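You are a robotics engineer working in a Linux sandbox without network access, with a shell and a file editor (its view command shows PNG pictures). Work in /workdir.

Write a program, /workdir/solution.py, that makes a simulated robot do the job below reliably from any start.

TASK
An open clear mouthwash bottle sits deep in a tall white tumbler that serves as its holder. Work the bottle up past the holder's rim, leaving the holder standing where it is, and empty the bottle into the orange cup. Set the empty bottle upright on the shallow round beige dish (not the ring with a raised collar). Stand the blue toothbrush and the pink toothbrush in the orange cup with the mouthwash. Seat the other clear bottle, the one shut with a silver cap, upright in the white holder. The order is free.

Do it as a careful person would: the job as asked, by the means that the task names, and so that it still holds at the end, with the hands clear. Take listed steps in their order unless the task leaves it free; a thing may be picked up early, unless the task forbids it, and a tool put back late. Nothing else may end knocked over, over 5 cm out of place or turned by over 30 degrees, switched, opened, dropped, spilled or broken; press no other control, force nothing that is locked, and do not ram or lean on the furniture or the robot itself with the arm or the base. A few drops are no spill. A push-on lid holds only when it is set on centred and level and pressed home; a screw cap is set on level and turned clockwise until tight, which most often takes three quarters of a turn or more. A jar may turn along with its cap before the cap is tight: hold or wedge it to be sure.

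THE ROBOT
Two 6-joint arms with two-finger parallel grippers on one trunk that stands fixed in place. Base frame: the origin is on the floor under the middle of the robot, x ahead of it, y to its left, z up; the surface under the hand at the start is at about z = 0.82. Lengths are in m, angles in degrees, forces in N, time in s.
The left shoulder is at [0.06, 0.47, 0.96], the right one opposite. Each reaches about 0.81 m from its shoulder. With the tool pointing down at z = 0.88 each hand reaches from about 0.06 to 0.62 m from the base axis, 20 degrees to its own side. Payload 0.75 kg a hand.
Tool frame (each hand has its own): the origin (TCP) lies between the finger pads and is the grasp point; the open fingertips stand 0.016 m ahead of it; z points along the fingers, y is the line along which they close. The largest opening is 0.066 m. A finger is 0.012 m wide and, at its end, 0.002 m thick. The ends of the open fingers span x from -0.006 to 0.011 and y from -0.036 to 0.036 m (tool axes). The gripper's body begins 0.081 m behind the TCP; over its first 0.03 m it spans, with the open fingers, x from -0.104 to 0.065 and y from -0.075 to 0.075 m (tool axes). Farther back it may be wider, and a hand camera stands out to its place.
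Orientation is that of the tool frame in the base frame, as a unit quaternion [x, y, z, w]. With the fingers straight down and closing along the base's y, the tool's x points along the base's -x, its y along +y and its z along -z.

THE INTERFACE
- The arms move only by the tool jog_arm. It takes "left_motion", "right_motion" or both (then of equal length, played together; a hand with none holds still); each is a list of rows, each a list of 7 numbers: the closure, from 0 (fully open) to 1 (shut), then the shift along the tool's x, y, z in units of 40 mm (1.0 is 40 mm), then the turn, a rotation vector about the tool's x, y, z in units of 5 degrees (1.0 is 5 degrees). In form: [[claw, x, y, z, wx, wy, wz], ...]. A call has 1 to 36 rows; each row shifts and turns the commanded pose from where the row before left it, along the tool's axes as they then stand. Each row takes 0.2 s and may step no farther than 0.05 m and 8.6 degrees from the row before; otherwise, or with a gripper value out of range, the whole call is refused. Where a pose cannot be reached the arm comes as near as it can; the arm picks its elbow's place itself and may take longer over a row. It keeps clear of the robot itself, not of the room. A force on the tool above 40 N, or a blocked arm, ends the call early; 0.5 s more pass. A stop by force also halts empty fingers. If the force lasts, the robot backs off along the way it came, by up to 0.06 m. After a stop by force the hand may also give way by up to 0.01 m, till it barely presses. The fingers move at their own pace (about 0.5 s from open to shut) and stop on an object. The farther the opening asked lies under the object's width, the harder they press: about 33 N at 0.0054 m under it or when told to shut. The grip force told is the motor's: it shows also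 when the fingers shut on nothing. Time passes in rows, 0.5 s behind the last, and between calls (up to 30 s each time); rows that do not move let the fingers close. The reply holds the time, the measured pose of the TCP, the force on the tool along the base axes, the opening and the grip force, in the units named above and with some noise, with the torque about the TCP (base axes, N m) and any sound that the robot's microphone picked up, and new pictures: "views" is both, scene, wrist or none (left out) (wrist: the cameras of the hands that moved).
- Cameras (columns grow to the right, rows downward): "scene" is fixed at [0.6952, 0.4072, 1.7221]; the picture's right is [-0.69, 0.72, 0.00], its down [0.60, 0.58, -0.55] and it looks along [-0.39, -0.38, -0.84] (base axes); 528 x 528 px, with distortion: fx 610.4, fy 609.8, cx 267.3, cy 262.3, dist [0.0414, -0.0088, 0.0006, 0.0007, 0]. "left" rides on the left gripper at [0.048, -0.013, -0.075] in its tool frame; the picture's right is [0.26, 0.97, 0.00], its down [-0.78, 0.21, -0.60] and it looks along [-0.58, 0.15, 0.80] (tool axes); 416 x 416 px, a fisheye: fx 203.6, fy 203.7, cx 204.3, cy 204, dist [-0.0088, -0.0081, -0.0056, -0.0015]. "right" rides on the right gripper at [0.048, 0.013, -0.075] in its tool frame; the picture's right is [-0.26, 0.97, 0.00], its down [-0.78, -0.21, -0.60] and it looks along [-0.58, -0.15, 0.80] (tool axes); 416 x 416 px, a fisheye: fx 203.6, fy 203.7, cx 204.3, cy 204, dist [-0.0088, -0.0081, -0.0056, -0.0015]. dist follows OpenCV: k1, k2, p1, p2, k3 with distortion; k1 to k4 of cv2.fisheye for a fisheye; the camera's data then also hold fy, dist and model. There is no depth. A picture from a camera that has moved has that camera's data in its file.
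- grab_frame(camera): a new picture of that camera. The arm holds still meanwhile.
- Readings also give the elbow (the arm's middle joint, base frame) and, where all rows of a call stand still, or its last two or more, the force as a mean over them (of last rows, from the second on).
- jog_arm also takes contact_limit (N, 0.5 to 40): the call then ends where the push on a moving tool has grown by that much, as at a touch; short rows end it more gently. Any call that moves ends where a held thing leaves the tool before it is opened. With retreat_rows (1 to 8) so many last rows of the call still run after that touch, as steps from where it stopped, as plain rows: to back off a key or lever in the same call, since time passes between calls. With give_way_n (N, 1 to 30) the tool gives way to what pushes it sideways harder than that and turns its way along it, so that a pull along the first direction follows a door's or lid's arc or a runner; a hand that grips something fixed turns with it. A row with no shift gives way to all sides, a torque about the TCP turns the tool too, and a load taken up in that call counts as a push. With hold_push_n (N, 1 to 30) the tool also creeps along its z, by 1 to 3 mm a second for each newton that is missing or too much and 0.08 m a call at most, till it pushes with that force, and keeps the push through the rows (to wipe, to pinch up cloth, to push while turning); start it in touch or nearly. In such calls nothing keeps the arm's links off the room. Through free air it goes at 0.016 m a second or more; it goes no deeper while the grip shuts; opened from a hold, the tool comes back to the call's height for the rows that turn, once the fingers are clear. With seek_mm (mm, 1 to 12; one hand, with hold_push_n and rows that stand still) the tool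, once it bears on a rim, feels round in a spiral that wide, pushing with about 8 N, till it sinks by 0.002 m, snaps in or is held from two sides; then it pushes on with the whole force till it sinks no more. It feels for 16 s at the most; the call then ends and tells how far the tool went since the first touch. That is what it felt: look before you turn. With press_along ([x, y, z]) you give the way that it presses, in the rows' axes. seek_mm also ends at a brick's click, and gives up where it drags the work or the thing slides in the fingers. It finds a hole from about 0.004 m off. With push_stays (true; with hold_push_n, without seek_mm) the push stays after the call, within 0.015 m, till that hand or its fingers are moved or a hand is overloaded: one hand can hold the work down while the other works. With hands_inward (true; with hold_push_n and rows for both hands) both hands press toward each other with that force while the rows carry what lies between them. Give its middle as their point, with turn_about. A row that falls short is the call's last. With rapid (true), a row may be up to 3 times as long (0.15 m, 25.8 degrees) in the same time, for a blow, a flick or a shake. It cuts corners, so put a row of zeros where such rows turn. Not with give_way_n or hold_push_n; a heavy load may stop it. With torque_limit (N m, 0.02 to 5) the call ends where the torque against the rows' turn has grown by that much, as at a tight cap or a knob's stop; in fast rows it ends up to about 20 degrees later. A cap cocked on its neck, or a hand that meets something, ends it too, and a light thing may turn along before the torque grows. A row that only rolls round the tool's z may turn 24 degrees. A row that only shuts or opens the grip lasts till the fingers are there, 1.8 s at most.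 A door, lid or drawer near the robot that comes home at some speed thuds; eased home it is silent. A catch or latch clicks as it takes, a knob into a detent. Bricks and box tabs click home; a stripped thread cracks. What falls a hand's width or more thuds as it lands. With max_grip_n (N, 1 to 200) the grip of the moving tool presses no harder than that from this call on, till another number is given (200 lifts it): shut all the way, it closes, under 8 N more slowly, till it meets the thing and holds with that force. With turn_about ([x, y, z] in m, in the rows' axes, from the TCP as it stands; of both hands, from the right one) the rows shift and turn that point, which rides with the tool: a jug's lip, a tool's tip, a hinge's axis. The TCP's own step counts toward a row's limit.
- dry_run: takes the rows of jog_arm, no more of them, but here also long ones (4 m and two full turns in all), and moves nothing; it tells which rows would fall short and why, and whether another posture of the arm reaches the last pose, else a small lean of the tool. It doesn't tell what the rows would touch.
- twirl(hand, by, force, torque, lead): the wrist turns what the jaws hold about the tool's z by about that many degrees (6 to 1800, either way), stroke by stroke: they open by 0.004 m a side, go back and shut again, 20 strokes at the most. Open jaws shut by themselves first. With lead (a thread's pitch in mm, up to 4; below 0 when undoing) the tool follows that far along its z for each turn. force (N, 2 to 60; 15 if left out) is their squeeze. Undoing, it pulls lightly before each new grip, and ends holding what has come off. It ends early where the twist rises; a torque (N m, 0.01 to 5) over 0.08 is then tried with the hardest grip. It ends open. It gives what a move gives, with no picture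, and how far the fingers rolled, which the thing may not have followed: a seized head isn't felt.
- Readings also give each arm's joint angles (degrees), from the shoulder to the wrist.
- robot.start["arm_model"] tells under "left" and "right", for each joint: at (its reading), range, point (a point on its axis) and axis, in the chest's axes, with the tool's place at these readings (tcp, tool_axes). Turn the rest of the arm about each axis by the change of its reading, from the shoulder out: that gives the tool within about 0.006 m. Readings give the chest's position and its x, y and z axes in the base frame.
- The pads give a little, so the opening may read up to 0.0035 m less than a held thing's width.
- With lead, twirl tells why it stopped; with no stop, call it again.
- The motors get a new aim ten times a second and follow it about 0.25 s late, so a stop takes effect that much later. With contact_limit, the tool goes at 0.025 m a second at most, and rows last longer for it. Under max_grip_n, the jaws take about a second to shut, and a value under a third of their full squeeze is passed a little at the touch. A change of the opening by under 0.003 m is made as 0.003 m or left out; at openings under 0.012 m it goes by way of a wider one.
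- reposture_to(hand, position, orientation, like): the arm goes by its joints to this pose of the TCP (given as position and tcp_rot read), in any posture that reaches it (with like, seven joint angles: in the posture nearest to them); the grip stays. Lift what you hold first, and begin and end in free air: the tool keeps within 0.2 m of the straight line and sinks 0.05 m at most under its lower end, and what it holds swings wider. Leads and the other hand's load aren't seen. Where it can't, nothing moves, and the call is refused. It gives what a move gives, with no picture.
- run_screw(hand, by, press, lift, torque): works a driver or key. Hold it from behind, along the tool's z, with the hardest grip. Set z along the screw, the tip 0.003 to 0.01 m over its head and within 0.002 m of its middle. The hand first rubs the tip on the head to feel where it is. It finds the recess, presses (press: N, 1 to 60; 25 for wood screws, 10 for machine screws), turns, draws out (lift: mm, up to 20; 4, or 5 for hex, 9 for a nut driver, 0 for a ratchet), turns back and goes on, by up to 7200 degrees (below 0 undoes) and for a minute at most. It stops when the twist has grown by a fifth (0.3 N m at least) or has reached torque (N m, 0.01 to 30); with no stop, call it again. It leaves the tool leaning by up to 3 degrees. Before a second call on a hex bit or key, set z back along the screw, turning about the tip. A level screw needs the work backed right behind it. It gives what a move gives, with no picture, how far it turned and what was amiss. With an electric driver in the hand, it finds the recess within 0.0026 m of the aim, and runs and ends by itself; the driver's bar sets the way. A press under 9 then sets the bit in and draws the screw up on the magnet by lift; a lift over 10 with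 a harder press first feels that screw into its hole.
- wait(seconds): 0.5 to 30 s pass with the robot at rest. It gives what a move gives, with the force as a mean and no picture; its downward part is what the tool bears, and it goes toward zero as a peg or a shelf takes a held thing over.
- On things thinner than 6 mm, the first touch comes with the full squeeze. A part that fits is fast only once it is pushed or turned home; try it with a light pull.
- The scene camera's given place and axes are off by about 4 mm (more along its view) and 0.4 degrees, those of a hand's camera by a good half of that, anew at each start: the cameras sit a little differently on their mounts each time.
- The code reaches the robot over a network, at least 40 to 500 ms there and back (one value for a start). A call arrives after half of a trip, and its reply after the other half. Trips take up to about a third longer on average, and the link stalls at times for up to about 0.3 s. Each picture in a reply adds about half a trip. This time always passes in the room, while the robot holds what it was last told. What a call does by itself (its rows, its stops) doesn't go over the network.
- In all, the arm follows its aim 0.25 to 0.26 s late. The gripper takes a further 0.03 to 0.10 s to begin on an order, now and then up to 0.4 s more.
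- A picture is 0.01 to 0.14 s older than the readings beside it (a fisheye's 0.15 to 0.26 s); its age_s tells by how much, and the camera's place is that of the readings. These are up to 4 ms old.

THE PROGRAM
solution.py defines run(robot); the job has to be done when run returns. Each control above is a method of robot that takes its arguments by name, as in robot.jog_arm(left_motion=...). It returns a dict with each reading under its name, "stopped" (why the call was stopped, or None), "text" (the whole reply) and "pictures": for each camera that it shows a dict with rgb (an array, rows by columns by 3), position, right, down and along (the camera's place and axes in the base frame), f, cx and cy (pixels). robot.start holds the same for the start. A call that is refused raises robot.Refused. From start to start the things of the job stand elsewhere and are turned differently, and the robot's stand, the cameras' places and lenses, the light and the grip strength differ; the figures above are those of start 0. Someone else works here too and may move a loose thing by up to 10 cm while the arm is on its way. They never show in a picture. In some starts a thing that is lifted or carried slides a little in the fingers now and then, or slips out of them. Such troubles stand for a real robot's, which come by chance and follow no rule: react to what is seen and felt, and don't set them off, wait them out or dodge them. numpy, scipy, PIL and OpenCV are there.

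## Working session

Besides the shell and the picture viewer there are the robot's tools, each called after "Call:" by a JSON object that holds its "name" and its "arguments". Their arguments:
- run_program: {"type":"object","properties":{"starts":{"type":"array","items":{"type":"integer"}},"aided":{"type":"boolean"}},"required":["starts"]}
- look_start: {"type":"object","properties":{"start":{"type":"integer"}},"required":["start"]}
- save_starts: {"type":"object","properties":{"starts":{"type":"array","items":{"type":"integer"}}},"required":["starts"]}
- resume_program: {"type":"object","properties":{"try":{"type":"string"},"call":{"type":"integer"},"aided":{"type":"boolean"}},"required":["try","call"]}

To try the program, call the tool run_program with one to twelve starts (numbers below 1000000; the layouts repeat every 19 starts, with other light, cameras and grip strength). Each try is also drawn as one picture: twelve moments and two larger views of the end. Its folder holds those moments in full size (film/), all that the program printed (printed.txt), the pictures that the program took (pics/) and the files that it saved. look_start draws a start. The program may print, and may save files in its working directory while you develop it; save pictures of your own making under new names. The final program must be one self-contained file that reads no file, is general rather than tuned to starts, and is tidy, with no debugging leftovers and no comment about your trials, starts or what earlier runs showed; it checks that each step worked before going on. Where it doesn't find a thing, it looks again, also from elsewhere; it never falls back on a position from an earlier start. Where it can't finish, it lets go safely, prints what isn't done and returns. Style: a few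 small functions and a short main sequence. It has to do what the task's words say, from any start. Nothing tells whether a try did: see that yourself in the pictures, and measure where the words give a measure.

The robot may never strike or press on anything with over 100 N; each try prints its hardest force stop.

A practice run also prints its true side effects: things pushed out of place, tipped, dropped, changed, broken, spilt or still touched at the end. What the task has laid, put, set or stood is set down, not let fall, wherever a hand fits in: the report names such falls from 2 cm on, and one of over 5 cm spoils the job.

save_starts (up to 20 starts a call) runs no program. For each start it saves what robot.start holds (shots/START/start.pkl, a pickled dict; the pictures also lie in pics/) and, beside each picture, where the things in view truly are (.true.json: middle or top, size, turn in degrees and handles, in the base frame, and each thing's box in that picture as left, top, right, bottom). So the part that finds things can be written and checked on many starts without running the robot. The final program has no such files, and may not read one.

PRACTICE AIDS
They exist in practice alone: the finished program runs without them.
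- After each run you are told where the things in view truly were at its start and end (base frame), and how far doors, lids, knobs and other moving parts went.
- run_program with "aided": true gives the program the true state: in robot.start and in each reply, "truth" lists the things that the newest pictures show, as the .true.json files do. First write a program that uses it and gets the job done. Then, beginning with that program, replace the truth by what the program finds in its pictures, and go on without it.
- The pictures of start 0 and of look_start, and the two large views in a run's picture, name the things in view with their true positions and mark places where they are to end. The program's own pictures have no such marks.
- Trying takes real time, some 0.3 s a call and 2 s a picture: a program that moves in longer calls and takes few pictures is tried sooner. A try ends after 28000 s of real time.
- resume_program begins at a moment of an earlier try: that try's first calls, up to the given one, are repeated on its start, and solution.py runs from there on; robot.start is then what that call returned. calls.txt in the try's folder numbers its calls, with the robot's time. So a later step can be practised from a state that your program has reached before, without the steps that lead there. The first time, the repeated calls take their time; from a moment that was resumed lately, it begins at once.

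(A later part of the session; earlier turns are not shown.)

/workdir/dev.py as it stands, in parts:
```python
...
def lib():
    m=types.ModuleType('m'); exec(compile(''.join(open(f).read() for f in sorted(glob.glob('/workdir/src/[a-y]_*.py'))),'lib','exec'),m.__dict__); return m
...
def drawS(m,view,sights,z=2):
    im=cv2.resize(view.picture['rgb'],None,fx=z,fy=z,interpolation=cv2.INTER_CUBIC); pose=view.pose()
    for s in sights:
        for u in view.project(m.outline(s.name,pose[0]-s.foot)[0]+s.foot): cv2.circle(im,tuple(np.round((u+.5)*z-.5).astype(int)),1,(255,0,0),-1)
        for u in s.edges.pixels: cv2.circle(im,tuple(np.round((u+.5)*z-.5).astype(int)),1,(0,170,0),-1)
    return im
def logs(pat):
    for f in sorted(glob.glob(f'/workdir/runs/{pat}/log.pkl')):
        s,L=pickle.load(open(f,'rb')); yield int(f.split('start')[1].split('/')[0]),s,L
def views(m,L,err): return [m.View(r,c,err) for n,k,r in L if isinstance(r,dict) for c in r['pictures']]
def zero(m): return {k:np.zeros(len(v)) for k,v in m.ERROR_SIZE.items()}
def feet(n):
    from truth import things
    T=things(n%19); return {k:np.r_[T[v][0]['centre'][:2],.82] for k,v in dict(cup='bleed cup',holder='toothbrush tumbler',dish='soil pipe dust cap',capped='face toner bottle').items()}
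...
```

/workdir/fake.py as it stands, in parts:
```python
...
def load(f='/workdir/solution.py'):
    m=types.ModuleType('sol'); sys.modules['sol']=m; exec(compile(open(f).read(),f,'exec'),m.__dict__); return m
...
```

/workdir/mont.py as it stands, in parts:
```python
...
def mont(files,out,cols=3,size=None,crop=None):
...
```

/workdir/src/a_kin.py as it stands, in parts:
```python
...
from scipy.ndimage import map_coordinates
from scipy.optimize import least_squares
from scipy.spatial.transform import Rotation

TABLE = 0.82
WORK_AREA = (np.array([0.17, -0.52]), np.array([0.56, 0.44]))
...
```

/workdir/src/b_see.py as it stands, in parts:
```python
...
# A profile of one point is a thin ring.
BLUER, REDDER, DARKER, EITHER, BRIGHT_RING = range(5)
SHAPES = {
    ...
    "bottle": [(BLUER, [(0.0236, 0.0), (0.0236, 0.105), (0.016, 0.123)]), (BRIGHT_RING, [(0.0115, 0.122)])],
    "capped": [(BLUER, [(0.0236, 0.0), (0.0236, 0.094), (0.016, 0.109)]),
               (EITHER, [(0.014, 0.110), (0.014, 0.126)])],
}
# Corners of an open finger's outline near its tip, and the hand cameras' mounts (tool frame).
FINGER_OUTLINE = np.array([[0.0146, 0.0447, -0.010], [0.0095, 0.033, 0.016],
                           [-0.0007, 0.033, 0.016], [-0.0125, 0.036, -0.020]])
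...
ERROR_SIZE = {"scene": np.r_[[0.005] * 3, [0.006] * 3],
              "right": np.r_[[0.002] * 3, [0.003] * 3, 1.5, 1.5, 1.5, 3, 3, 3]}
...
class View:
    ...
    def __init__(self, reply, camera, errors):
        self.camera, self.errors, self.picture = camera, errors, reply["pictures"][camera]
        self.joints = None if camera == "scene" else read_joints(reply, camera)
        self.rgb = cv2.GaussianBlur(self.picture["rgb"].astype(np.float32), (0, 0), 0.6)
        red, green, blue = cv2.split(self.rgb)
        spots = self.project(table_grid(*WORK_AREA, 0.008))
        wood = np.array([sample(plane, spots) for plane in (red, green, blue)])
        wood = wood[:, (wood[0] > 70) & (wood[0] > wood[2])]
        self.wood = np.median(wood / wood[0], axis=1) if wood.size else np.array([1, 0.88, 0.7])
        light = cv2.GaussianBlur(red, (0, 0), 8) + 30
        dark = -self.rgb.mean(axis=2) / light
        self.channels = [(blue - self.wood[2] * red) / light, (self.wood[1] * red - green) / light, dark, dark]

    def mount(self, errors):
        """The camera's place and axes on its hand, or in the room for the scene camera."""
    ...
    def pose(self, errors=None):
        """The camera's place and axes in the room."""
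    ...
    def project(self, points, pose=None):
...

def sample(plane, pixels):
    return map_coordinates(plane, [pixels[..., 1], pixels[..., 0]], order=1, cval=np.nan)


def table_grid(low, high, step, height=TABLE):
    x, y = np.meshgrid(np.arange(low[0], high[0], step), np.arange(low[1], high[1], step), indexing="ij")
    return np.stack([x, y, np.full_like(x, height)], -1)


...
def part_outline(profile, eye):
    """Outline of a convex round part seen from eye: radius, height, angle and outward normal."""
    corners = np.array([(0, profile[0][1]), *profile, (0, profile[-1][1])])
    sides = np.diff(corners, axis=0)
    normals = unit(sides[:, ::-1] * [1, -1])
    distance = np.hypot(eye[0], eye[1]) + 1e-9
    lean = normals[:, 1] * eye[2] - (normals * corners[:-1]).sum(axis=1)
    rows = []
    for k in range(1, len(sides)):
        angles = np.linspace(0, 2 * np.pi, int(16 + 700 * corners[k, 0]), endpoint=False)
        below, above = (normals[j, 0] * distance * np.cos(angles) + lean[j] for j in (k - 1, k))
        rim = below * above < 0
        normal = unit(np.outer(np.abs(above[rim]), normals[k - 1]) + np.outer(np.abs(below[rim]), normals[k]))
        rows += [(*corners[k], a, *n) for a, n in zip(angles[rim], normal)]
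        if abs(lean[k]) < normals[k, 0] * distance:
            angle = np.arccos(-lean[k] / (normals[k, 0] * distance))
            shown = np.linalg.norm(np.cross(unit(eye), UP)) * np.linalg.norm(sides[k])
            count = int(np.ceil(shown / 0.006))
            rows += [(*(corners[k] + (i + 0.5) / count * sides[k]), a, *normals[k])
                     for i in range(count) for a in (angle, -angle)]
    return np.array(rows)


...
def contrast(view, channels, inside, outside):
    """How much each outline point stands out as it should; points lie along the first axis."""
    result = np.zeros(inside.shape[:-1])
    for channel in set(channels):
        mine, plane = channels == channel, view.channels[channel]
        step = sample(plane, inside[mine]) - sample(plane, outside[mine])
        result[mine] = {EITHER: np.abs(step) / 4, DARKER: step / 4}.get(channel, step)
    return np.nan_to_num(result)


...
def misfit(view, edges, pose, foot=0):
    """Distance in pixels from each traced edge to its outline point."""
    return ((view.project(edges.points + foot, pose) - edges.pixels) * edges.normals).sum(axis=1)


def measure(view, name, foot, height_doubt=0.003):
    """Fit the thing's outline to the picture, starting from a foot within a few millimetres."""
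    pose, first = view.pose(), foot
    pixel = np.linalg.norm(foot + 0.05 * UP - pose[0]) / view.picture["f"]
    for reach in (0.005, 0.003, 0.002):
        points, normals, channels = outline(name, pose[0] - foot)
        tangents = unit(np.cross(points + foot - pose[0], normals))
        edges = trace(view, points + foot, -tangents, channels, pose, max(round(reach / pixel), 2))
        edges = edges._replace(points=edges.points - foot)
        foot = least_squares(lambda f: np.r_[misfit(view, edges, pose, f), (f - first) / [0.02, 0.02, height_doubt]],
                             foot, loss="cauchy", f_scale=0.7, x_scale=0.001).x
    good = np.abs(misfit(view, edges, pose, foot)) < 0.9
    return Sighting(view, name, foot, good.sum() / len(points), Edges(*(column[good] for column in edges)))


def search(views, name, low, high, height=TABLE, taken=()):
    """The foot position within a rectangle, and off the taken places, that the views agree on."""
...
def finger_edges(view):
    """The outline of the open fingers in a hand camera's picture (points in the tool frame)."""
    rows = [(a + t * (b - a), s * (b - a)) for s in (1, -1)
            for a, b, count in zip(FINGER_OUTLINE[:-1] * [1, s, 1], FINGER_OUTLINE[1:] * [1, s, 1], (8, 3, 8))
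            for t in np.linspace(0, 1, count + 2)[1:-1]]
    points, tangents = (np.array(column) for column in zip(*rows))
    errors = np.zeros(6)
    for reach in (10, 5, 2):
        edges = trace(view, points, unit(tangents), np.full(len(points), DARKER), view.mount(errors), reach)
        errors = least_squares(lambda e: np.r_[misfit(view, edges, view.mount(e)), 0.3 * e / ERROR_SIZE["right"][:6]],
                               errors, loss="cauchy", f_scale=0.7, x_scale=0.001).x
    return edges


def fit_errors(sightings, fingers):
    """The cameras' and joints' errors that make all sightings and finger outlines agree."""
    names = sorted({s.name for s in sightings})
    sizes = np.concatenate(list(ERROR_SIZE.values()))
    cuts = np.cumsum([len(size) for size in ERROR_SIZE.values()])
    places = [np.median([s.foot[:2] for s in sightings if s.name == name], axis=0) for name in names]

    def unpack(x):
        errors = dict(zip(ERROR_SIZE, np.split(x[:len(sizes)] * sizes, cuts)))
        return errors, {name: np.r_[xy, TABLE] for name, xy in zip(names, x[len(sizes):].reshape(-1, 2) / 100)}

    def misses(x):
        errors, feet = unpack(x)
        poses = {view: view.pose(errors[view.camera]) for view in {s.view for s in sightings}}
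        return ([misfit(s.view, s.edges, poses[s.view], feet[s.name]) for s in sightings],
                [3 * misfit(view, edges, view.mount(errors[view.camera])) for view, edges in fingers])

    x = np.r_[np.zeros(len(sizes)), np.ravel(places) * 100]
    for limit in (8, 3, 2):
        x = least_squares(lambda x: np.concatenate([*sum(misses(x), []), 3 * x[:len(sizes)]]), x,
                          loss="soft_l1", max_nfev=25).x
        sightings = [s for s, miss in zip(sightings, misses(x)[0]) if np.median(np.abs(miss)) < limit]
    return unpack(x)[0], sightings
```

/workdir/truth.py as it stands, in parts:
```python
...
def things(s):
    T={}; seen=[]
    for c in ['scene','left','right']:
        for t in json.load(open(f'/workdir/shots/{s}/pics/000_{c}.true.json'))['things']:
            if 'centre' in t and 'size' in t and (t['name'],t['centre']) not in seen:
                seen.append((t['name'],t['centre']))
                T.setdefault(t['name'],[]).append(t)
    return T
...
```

View /workdir/v/b.png

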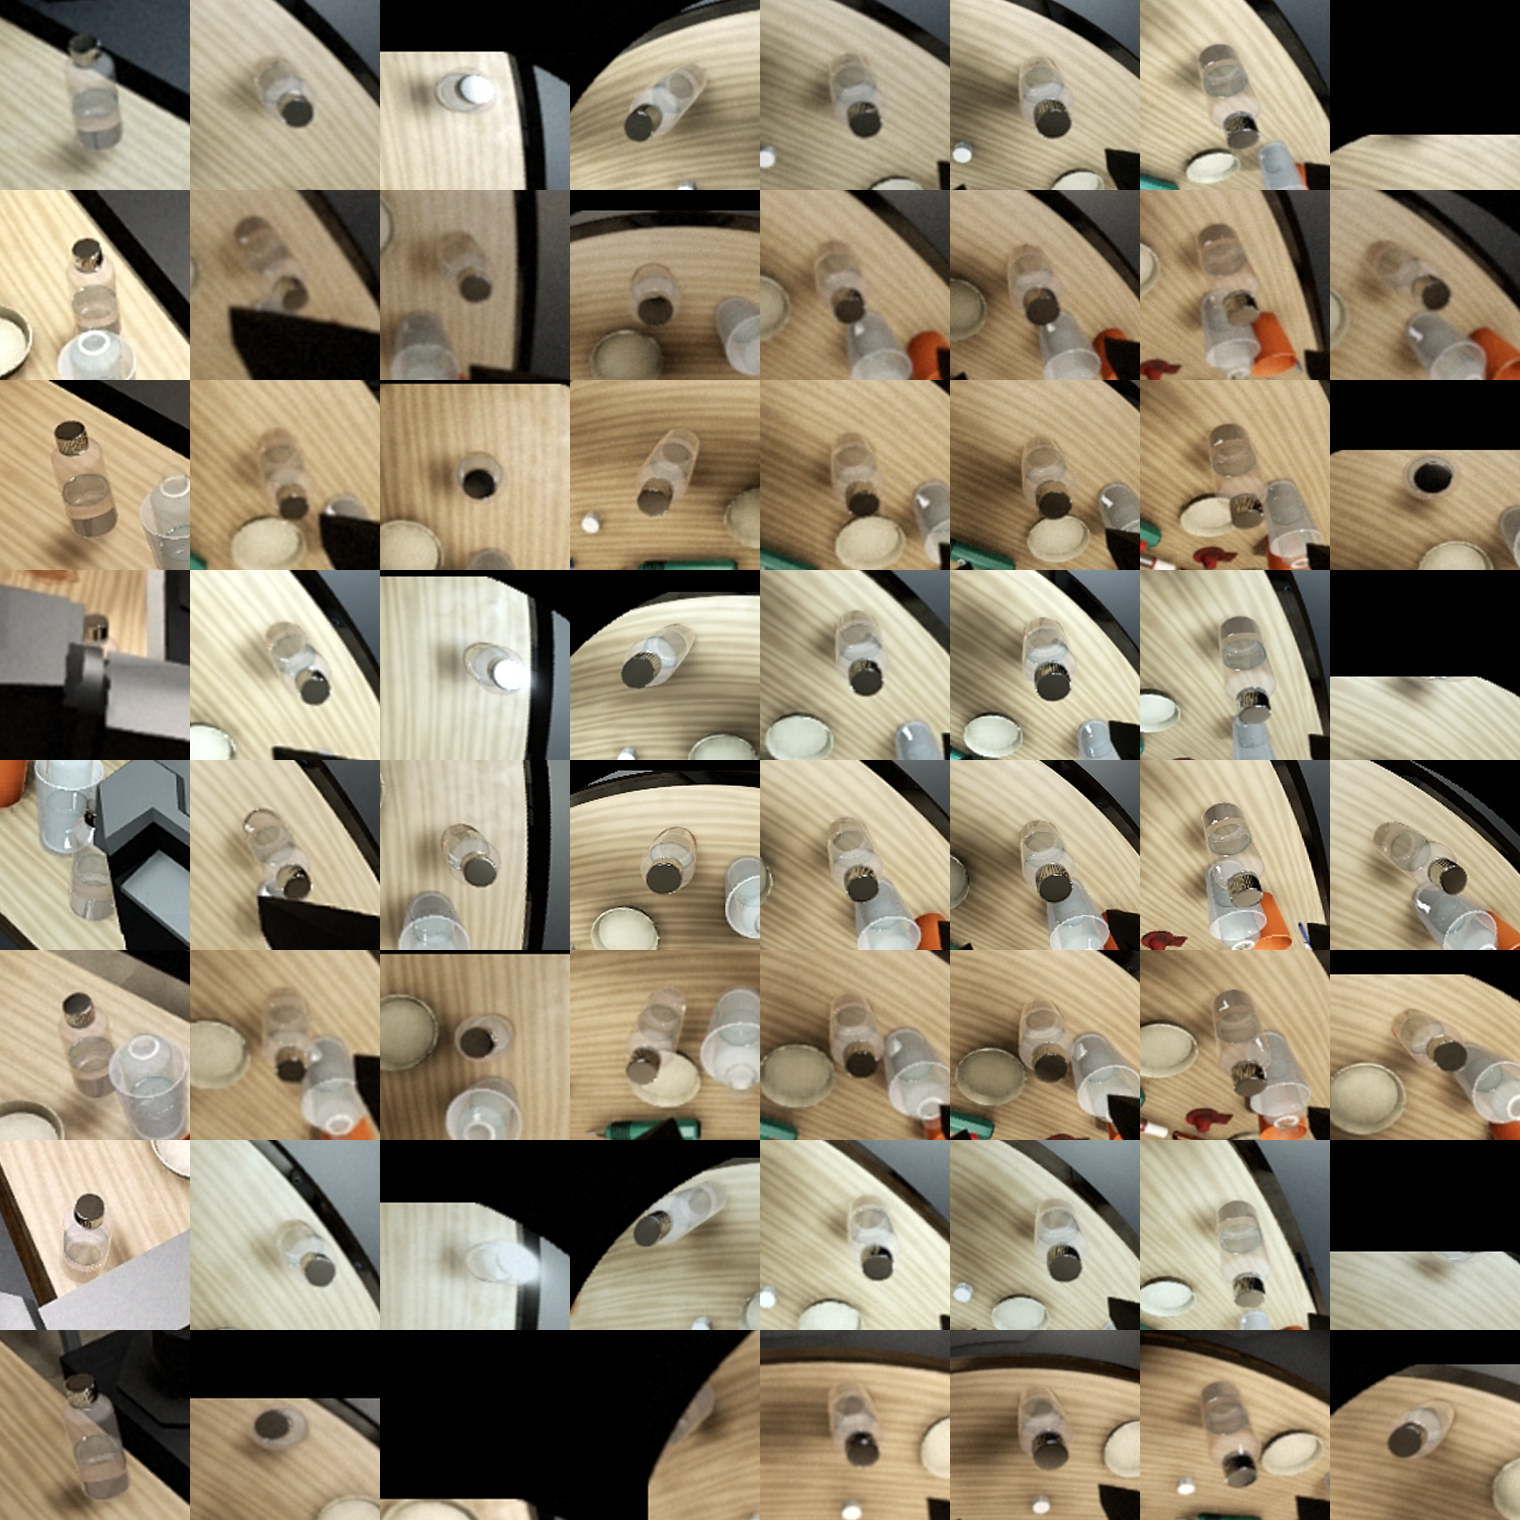

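```bash
cd /workdir; python - <<'E'
s=open('src/b_see.py').read()
s=s.replace("BLUER, REDDER, DARKER, EITHER, BRIGHT_RING = range(5)","BLUER, REDDER, DARKER, BRIGHT_RING, FINGER = range(5)")
s=s.replace("(EITHER, [(0.014, 0.110), (0.014, 0.126)])","(DARKER, [(0.014, 0.110), (0.014, 0.126)])")
s=s.replace('''        dark = -self.rgb.mean(axis=2) / light
        self.channels = [(blue - self.wood[2] * red) / light, (self.wood[1] * red - green) / light, dark, dark]
''','''        dark = -self.rgb.mean(axis=2) / light / 4
        ring = 1.5 * (blue - cv2.GaussianBlur(blue, (0, 0), 1.5)) / (cv2.GaussianBlur(blue, (0, 0), 6) + 30)
        planes = [(blue - self.wood[2] * red) / light, (self.wood[1] * red - green) / light, dark, ring]
        self.channels = [np.where(blind_parts(self.rgb), np.nan, plane) for plane in planes] + [dark]
''')
s=s.replace('''def sample(plane, pixels):''','''def blind_parts(rgb):
    """The black that reaches in from the picture's edge: its corners, the fingers, the arms."""
    black = np.pad(rgb.max(axis=2) < 35, 1, constant_values=True).astype(np.uint8)
    labels = cv2.connectedComponents(black)[1]
    return cv2.dilate((labels == labels[0, 0]).astype(np.uint8), np.ones((5, 5)))[1:-1, 1:-1] > 0


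def sample(plane, pixels):''')
s=s.replace('''    corners = np.array([(0, profile[0][1]), *profile''','''    if len(profile) == 1:
        return np.array([(*profile[0], a, 1, 0) for a in np.linspace(0, 2 * np.pi, 36, endpoint=False)])
    corners = np.array([(0, profile[0][1]), *profile''')
s=s.replace('''        step = sample(plane, inside[mine]) - sample(plane, outside[mine])
        result[mine] = {EITHER: np.abs(step) / 4, DARKER: step / 4}.get(channel, step)
''','''        a, b = inside[mine], outside[mine]
        if channel == BRIGHT_RING:
            result[mine] = np.max([sample(plane, a + t * (b - a)) for t in (0.25, 0.5, 0.75)], axis=0)
        else:
            result[mine] = sample(plane, a) - sample(plane, b)
''')
s=s.replace('''        foot = least_squares(lambda f: np.r_[misfit(view, edges, pose, f), (f - first) / [0.02, 0.02, height_doubt]],
                             foot, loss="cauchy", f_scale=0.7, x_scale=0.001).x
''','''        foot = robust_fit(lambda f: misfit(view, edges, pose, f), foot, first, [0.02, 0.02, height_doubt])
''')
s=s.replace('''def measure(view''','''def robust_fit(misses, x, likely, doubt, rounds=8):
    """The x that makes most misses (pixels) small while it stays near the likely one."""
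    for k in range(rounds):
        miss = misses(x)
        slopes = np.column_stack([misses(x + step) - miss for step in 1e-3 * np.diag(doubt)]) * 1e3
        weighted = slopes.T / (1 + (miss / (0.6 + 8 * (k / rounds < 0.3) * np.median(np.abs(miss)) / 4)) ** 2)
        x = x - np.linalg.solve(weighted @ slopes + np.eye(len(x)), weighted @ miss + (x - likely) / doubt) * doubt
    return x


def measure(view''')
s=s.replace("np.full(len(points), DARKER)","np.full(len(points), FINGER)")
s=s.replace('''        errors = least_squares(lambda e: np.r_[misfit(view, edges, view.mount(e)), 0.3 * e / ERROR_SIZE["right"][:6]],
                               errors, loss="cauchy", f_scale=0.7, x_scale=0.001).x
''','''        errors = robust_fit(lambda e: misfit(view, edges, view.mount(e)), errors, 0, 3 * ERROR_SIZE["right"][:6])
''')
s=s.replace("(0.6 + 8 * (k / rounds < 0.3) * np.median(np.abs(miss)) / 4)","max(0.6, 1.5 * np.median(np.abs(miss)))").replace("for k in range(rounds):","for _ in range(rounds):")
s=s.replace("        miss = misses(x)\n","        miss = misses(x)\n        if not miss.size:\n            break\n")
open('src/b_see.py','w').write(s)
E
cat > t1.py <<'E'
from dev import *; import time,sys
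m=lib(); R={}
for n,s,L in logs(sys.argv[1]):
    err=zero(m); V=views(m,L,err); T=feet(n); t=time.time()
    for i in (0,1,2,3,4,5,15,16,17,18):
        v=V[i]
        for k in ('cup','holder','dish'):
            g=m.measure(v,k,m.search([v],k,*m.WORK_AREA),.02); R.setdefault(k,[]).append((np.linalg.norm(g.foot-T[k]),g.support))
for k,r in R.items():
    r=np.array(r); ok=r[:,0]<.05; print(k,'true',np.sort(r[ok,1]),'\n false',np.sort(r[~ok,1]))
print(time.time()-t)
E
python t1.py '00[67]*'
```

```text
cup true [0.21 0.43 0.54 0.55 0.56 0.57 0.58 0.6  0.6  0.62 0.63 0.63 0.64 0.68 0.68 0.68 0.68 0.69 0.7  0.7  0.7  0.7  0.71 0.72 0.73 0.73 0.73 0.74 0.76 0.77 0.77 0.77 0.78 0.79 0.8  0.81 0.81 0.81 0.82
 0.82 0.83 0.84 0.86 0.86 0.87 0.89 0.91 0.91 0.92 0.93 0.94 0.95 0.95 0.95 0.96 0.96 0.98 0.98 0.98 1.   1.   1.   1.   1.   1.   1.   1.   1.   1.   1.  ] 
 false [0.24 0.28 0.32 0.32 0.39 0.4  0.43 0.45 0.45 0.46]
holder true [0.26 0.3  0.33 0.42 0.44 0.45 0.45 0.46 0.49 0.51 0.55 0.57 0.59 0.6  0.6  0.61 0.62 0.63 0.64 0.65 0.65 0.66 0.67 0.69 0.69 0.69 0.69 0.7  0.7  0.7  0.7  0.71 0.71 0.71 0.71 0.72 0.72 0.72 0.72
 0.73 0.73 0.73 0.73 0.74 0.74 0.75 0.75 0.77 0.78 0.78 0.79 0.79 0.8  0.81 0.85 0.86 0.89] 
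 false [0.25 0.29 0.31 0.38 0.42 0.43 0.47 0.56 0.57 0.6  0.61 0.65 0.65 0.65 0.66 0.67 0.68 0.68 0.69 0.69 0.71 0.72 0.75]
dish true [0.24 0.44 0.52 0.52 0.59 0.62 0.62 0.63 0.65 0.67 0.73 0.73 0.74 0.74 0.74 0.74 0.75 0.76 0.76 0.78 0.81 0.84 0.85 0.86 0.87 0.89 0.9  0.9  0.9  0.91 0.92 0.93 0.94 0.95 0.97 0.97 0.99 0.99 0.99
 0.99 1.   1.  ] 
 false [0.3  0.3  0.3  0.32 0.33 0.34 0.35 0.35 0.36 0.38 0.4  0.4  0.42 0.42 0.43 0.48 0.52 0.57 0.59 0.62 0.63 0.64 0.69 0.69 0.69 0.69 0.7  0.71 0.71 0.72 0.75 0.79 0.8  0.81 0.84 0.88 0.91 1.  ]
10.381675481796265
```

```bash
cd /workdir; cat > t1.py <<'E'
from dev import *; import time,sys; from mont import mont
m=lib(); ims=[]
for n,s,L in logs(sys.argv[1]):
    err=zero(m); V=views(m,L,err); T=feet(n); t=time.time()
    for i in (0,1,2,3,4,5,15,16,17,18):
        v=V[i]
        for k in ('holder','dish'):
            g=m.measure(v,k,m.search([v],k,*m.WORK_AREA),.02)
            if np.linalg.norm(g.foot-T[k])>.05 and g.support>.55:
                im=drawS(m,v,[g],3); u=(v.project(g.foot+[0,0,.03])*3).astype(int); im=np.pad(im,((200,200),(200,200),(0,0)))[u[1]+80:u[1]+320,u[0]+80:u[0]+320].copy()
                cv2.putText(im,f'{n} {i} {k} {g.support:.2f} {(g.foot[2]-.82)*1000:.0f}',(2,14),0,.5,(255,255,0),1); ims.append(im)
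mont(ims,'v/b.png',8,200)
E
python t1.py '00[67]*'
```

```text
(no output)
```

View /workdir/v/b.png

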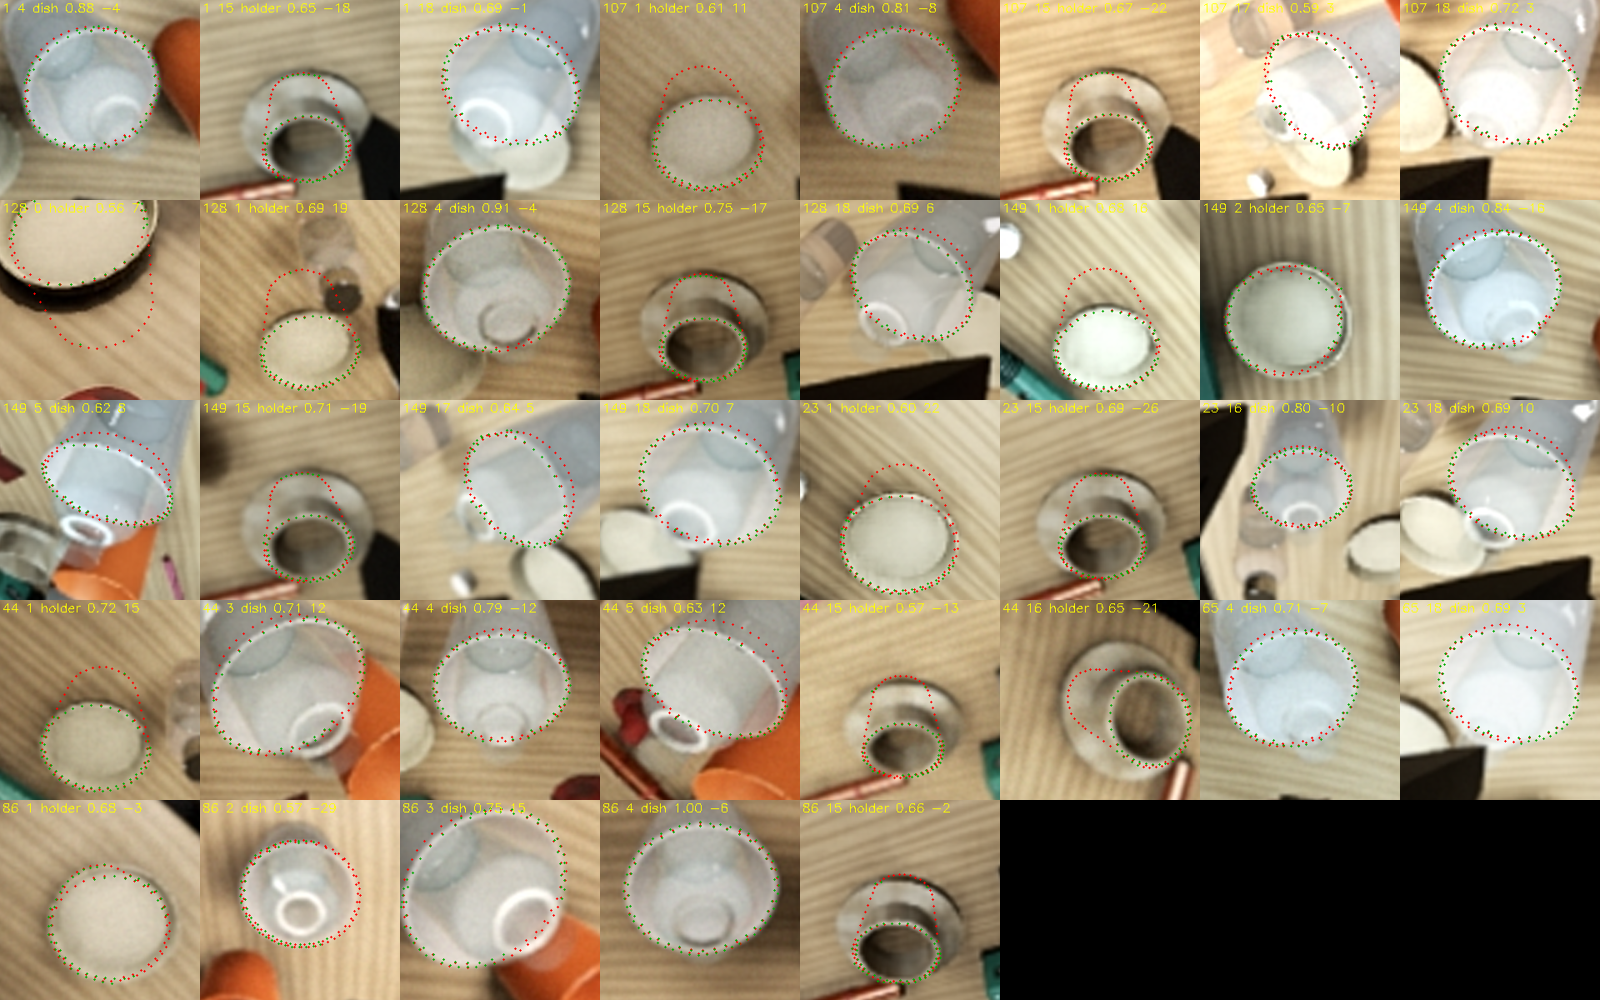

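```bash
cd /workdir; python - <<'E'
s=open('src/b_see.py').read()
a=s.index('def fit_errors')
s=s[:a]+'''def fit_errors(sightings, fingers, errors):
    """Put right the cameras' and joints' errors so that all sightings and finger outlines agree."""
    names = sorted({s.name for s in sightings})
    places = [np.median([s.foot[:2] for s in sightings if s.name == name], axis=0) for name in names]
    cuts = np.cumsum([len(size) for size in ERROR_SIZE.values()])

    def misses(x):
        *parts, xy = np.split(x, cuts)
        trial = dict(zip(ERROR_SIZE, parts))
        feet = {name: np.r_[place, TABLE] for name, place in zip(names, xy.reshape(-1, 2))}
        poses = {view: view.pose(trial[view.camera]) for view in {s.view for s in sightings}}
        return np.concatenate([misfit(s.view, s.edges, poses[s.view], feet[s.name]) for s in sightings]
                              + [3 * misfit(view, edges, view.mount(trial[view.camera])) for view, edges in fingers])

    doubt = np.concatenate([*ERROR_SIZE.values(), np.ones(2 * len(names))]) / 3
    x = robust_fit(misses, np.concatenate([*errors.values(), *places]), np.r_[np.zeros(cuts[-1]), np.ravel(places)],
                   doubt, rounds=15)
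    errors.update(zip(ERROR_SIZE, np.split(x, cuts)))


def calibrate(views, errors):
    """Work out the errors, first by the cup, which each view finds alone, then by all round things."""
    fingers = [(view, finger_edges(view)) for view in views if view.camera != "scene"]
    sightings = [measure(view, "cup", search([view], "cup", *WORK_AREA), 0.02) for view in views]
    for _ in range(3):
        fit_errors([s for s in sightings if s.support > 0.55], fingers, errors)
        feet = {name: search(views, name, *WORK_AREA) for name in ("cup", "holder", "dish")}
        sightings = [measure(view, name, foot) for view in views for name, foot in feet.items()]
    return [s for s in sightings if s.support > 0.55]
'''
s=s.replace("from scipy.optimize import least_squares\n","")
open('src/b_see.py','w').write(s)
E
cat > t1.py <<'E'
from dev import *; import time,sys; from mont import mont
m=lib(); R={}; C={}
for n,s,L in logs(sys.argv[1]):
    err=zero(m); V=views(m,L,err); T=feet(n); t=time.time()
    S=m.calibrate([V[i] for i in (0,1,2,3,4,5,15,16,17,18)],err); C[n]=dict(err)
    print(n,f'{time.time()-t:.0f}s',len(S),'R',err['right'][6:],'L',err['left'][6:], np.array([np.median([x.foot-T[k] for x in S if x.name==k],axis=0) for k in('cup','holder','dish')]).ravel().__mul__(1000).round(1))
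    for x in S: R.setdefault((x.name,x.view.camera),[]).append(x.foot-T[x.name])
    for k,idx in (('capped',(6,7,8)),('holder',(9,10,11)),('dish',(12,13,14))):
        for j,i in enumerate(idx):
            g=m.measure(V[i],k,m.search([V[i]],k,T[k][:2]-.02,T[k][:2]+.02)); R.setdefault((k,j),[]).append(np.r_[g.foot-T[k],g.support/1000])
for k,r in R.items(): r=np.array(r)*1000; print(k,len(r),'mean',r.mean(0),'sd',r.std(0),'max',abs(r).max(0),'minsup',r[:,-1].min().round(2))
pickle.dump(C,open('v/calib.pkl','wb'))
E
python t1.py '00[67]*'
```

```text
1 24s 25 R [-0.13 -0.41  0.1  -0.26  0.44  2.94] L [ 0.75 -0.55  0.05 -1.43  0.74 -5.17] [ 0.6 -0.8 -0.  -0.3 -0.9 -0.1  0.6 -1.6  0. ]
107 28s 24 R [-0.62 -0.63  0.28  1.87 -1.03  2.24] L [ 0.86 -0.25  0.5  -1.7  -0.91 -3.72] [ 3.9  0.6 -1.9  3.4  0.6 -0.6  2.6  0.3 -0.6]
128 38s 25 R [-0.03 -0.43  0.42 -0.11 -0.44 -1.84] L [ 1.01 -0.49  0.55 -1.96 -0.03 -2.81] [ 0.5  0.4 -0.1  0.5 -0.7 -0.1  0.4  0.2  0.3]
149 24s 21 R [ 1.05 -0.05  0.11 -2.28 -2.29 -2.05] L [ 0.95 -0.05 -0.19 -1.57 -0.1  -2.62] [ 4.   0.3  0.1  4.8 -0.5 -0.5  4.8  0.  -0.4]
23 25s 23 R [-0.48 -0.28  0.24  1.03  0.39 -0.24] L [-0.91  0.38 -0.11  2.5   0.1   1.4 ] [-1.3  0.9  0.2 -1.6  0.3  0.5 -2.6 -0.4 -0.7]
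44 25s 21 R [ 0.15 -0.28  0.3  -0.95 -1.67 -1.98] L [ 1.05 -0.23 -0.01 -1.83 -0.02  3.6 ] [ 6.4 -2.2  0.1  5.5 -2.3 -0.1  5.9 -2.6 -1.5]
65 24s 24 R [ 1.05  0.04 -0.17 -2.89 -0.15 -4.31] L [ 0.35 -0.51  0.42 -1.54 -1.08  3.37] [ 1.3 -0.7 -1.   0.8 -1.6  0.3  0.5 -1.7 -0.8]
86 24s 22 R [ 0.78 -0.65  0.43 -0.74 -0.51  1.95] L [ 1.07  0.11  0.12  0.03  3.18 -0.49] [-3.7  2.1  0.3 -3.4  1.2  0.5 -2.9  1.7  0.5]
('cup', 'scene') 8 mean [ 1.42 -0.73 -1.19] sd [2.99 1.55 1.2 ] max [6.37 3.63 3.73] minsup -3.73
('holder', 'scene') 7 mean [ 0.81 -0.14 -0.44] sd [2.55 1.22 0.44] max [5.36 1.89 0.95] minsup -0.95
('dish', 'scene') 6 mean [ 0.42 -0.88  0.34] sd [2.47 2.14 0.47] max [4.11 3.68 0.86] minsup -0.58
('dish', 'right') 37 mean [ 1.51 -0.1  -0.26] sd [3.18 1.6  1.64] max [9.52 3.66 4.35] minsup -4.35
('cup', 'right') 31 mean [ 1.62  0.33 -0.21] sd [3.21 1.69 0.98] max [7.08 4.6  3.05] minsup -3.05
('holder', 'right') 32 mean [ 1.07 -0.49  0.34] sd [3.02 1.25 0.62] max [6.06 2.48 1.73] minsup -0.97
('cup', 'left') 31 mean [ 1.62 -0.04 -0.55] sd [3.   1.72 1.11] max [8.61 4.61 3.8 ] minsup -3.8
('holder', 'left') 22 mean [ 0.96 -0.32 -0.38] sd [2.74 1.27 0.62] max [5.85 2.88 1.5 ] minsup -1.5
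('dish', 'left') 11 mean [ 0.73 -2.35 -0.65] sd [2.45 1.29 0.62] max [5.12 4.91 1.48] minsup -1.48
('capped', 0) 8 mean [ 0.88 -1.39 -2.43  0.44] sd [8.66 8.52 1.56 0.11] max [18.92 21.11  5.61  0.58] minsup 0.22
('capped', 1) 8 mean [-0.08 -3.04 -2.75  0.46] sd [7.12 6.66 1.29 0.12] max [17.45 20.32  4.64  0.58] minsup 0.14
('capped', 2) 8 mean [-3.98 -1.87 -1.26  0.28] sd [ 8.26 10.48  1.94  0.08] max [15.69 18.35  4.16  0.4 ] minsup 0.12
('holder', 0) 8 mean [ 0.88 -1.03  0.81  0.84] sd [2.77 1.22 0.45 0.02] max [5.04 2.72 1.34 0.88] minsup 0.81
('holder', 1) 8 mean [ 0.79 -1.33  1.2   0.88] sd [2.79 1.23 0.55 0.02] max [4.98 2.92 1.79 0.91] minsup 0.85
('holder', 2) 8 mean [ 1.44 -0.82  0.26  0.72] sd [2.72 1.38 0.22 0.04] max [5.5  2.36 0.69 0.76] minsup 0.66
('dish', 0) 8 mean [ 0.26 -0.62  0.96  1.  ] sd [2.58 1.22 0.51 0.01] max [4.07 2.43 2.01 1.  ] minsup 0.98
('dish', 1) 8 mean [ 0.44 -0.8   0.77  0.99] sd [2.68 1.28 0.66 0.02] max [4.32 2.48 1.91 1.  ] minsup 0.95
('dish', 2) 8 mean [ 1.26 -0.85  0.13  0.87] sd [2.35 1.62 0.46 0.01] max [4.53 2.97 1.06 0.88] minsup 0.85
```

```bash
cd /workdir; cat > t2.py <<'E'
from dev import *; import time,sys; from mont import mont
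m=lib(); C=pickle.load(open('v/calib.pkl','rb')); ims=[]
for n,s,L in list(logs('00[67]*'))[::2]:
    err=C[n]; V=views(m,L,err); T=feet(n)
    off=m.measure(V[9],'holder',T['holder']).foot-T['holder']; off[2]=0
    for i in (7,8):
        v=V[i]; f=T['capped']+off; g=m.measure(v,'capped',f); u=(v.project(f+[0,0,.08])*3).astype(int)
        def cut(im): return np.pad(im,((200,200),(200,200),(0,0)))[u[1]+50:u[1]+350,u[0]+50:u[0]+350].copy()
        ims.append(cut(drawS(m,v,[g._replace(foot=f)],3)))
        for ch,k in((0,700),(2,1200)): 
            p=v.channels[ch]; p=np.nan_to_num(p-np.nanmedian(p))*k+110; ims.append(cut(cv2.resize(np.repeat(p.clip(0,255).astype(np.uint8)[...,None],3,2),None,fx=3,fy=3)))
mont(ims,'v/b.png',6,250)
E
python t2.py
```

```text
(no output)
```

View /workdir/v/b.png

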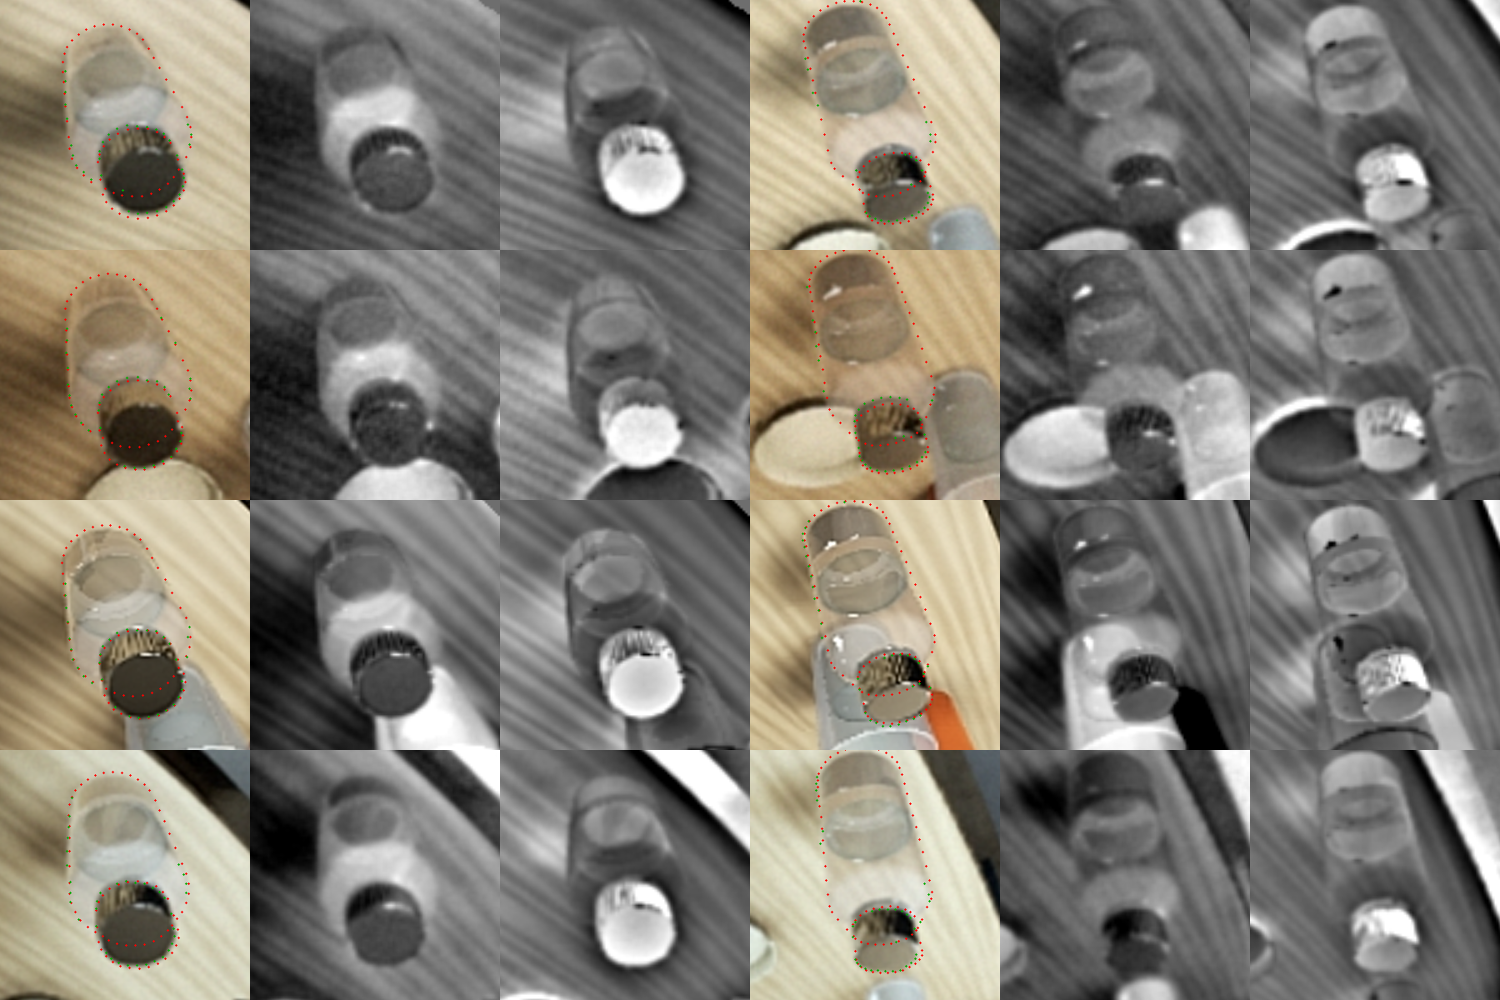

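```bash
cd /workdir; python - <<'E'
s=open('src/b_see.py').read()
a=s.index('    "capped": ['); b=s.index('}\n# Corners')
s=s[:a]+'    "capped": [(DARKER, [(0.0138, 0.110), (0.0138, 0.126)])],\n'+s[b:]
s=s.replace('''    for _ in range(3):
        fit_errors([s for s in sightings if s.support > 0.55], fingers, errors)
        feet = {name: search(views, name, *WORK_AREA) for name in ("cup", "holder", "dish")}
        sightings = [measure(view, name, foot) for view in views for name, foot in feet.items()]
    return [s for s in sightings if s.support > 0.55]
''','''    fit_errors([s for s in sightings if s.support > 0.55], fingers, errors)
    feet = {name: search(views, name, *WORK_AREA) for name in ("cup", "holder", "dish")}
    for _ in range(2):
        sightings = [measure(view, name, foot) for view in views for name, foot in feet.items()]
        sightings = [s for s in sightings if s.support > 0.55]
        feet = fit_errors(sightings, fingers, errors)
    return sightings
''')
s=s.replace('''    errors.update(zip(ERROR_SIZE, np.split(x, cuts)))
''','''    errors.update(zip(ERROR_SIZE, np.split(x, cuts)))
    return {name: np.r_[place, TABLE] for name, place in zip(names, x[cuts[-1]:].reshape(-1, 2))}
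''')
open('src/b_see.py','w').write(s)
s=open('src/a_kin.py').read().replace("from scipy.optimize import least_squares\n","")
open('src/a_kin.py','w').write(s)
E
cat > t2.py <<'E'
from dev import *; import time,sys; from mont import mont
m=lib(); C=pickle.load(open('v/calib.pkl','rb')); ims=[]
for n,s,L in list(logs('00[67]*')):
    err=C[n]; V=views(m,L,err); T=feet(n)
    off=m.measure(V[9],'holder',T['holder']).foot-T['holder']; off[2]=0; f=T['capped']+off; o=f'{n} '
    for idx in((0,1,2),(1,2),(1,4),(1,2,4)):
        g=m.search([V[i] for i in idx],'capped',*m.WORK_AREA); o+=f'{np.linalg.norm(g-f)*1000:.0f} '
    for i in (0,1,2,4,6,7,8):
        g=m.measure(V[i],'capped',m.search([V[i]],'capped',f[:2]-.02,f[:2]+.02)); o+=f'| {((g.foot-f)*1000).round(1)} {g.support:.2f}' if g.support>.4 else '| -'
    print(o.replace('  ',' '))
    for i,k in((19,0),(20,1),(15,1),(0,1)):
        v=V[i]; c=T['holder']+[-.056+.1*k,.326,0]; G=m.table_grid(c[:2]-[.13 if i in(15,0) else .04,.1],c[:2]+[.04,.1],.001,.825); u=v.project(G).astype(np.float32)
        ims.append(np.pad(cv2.remap(v.picture['rgb'],u[...,0],u[...,1],cv2.INTER_LINEAR)[:170,:200],((0,170),(0,0),(0,0)))[:170])
mont(ims,'v/b.png',8,200)
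E
python t2.py
```

```text
1 2 2 2 2 | [2.2 2.5 0.1] 0.59| [-0.7 -0.9 -0.4] 0.78| [ 0.5 -0.  0.1] 0.44| [-0.  0.5 -1.1] 0.93| [-0.5 0.6 -1.6] 0.93| [-0.7 -0.2 -1.7] 0.85| [ 1.5 1.5 -2.7] 0.76
107 3 2 2 2 | [2.3 1.9 0.2] 0.90| [ 0.6 -2.7 -0.1] 0.69| [ 1.3 -0.8 -0.6] 0.74| [-0.6 0.4 -1.8] 0.59| [ 0.3 -0. -1.9] 0.76| [ 0.8 -0. -2.2] 0.96| [-0.3 -4.9 0. ] 0.45
128 1 1 1 1 | [2.5 2.6 0.4] 0.83| [-0.9 -1.7 0.6] 0.93| [ 1.4 2.3 -5.1] 0.56| [-0.8 1.3 -0.6] 0.97| [-0.1 -0.1 -0.7] 0.83| [-1.2 -1.1 0.6] 0.78| [-2.4 -5.6 1.9] 0.86
149 2 2 2 2 | [-1.3 5.1 -1.4] 0.65| [ 1.7 -1.5 -0. ] 0.86| -| [ 1.3 1.1 -0.8] 0.93| [ 1.3 -0.3 -1.2] 0.90| [ 1.8 -0.1 -1.9] 0.81| [ 2.2 0.4 -0.8] 0.66
23 2 2 3 2 | -| [-0. -1.9 0.3] 0.72| [ 0.8 -0.6 0.4] 0.81| [-0.7 0.7 -0.5] 0.81| [-0.3 -0.5 -0.3] 0.93| [-0.2 -0.6 0.1] 0.89| [0.2 0.3 0.6] 0.76
44 3 3 3 2 | [2. 2.4 0.4] 1.00| [-0.4 -0.9 -0.3] 0.79| [ 0.5 0.5 -1.5] 0.67| [ 0.3 0.1 -1. ] 0.97| [-1.1 -0.2 -0.8] 0.79| [-0.6 -0.6 -0.6] 0.70| [ 0.6 1. -1.6] 0.72
65 1 308 1 1 | [ 0.4 0.1 -0.1] 0.93| [ 1. -0.8 -0.7] 0.89| -| [ 1.1 -0.4 -2.8] 0.90| [ 1.5 0.3 -2.1] 0.93| [ 1.1 0.3 -2.5] 0.89| [ 2.7 5. -3.6] 0.86
86 665 652 297 652 | -| [ 1.9 0.8 -1.2] 0.63| -| -| [ 4.3 1. -3.7] 0.90| [ 4.5 0.5 -2.9] 0.96| [ 7.6 2. -2.4] 0.79
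```

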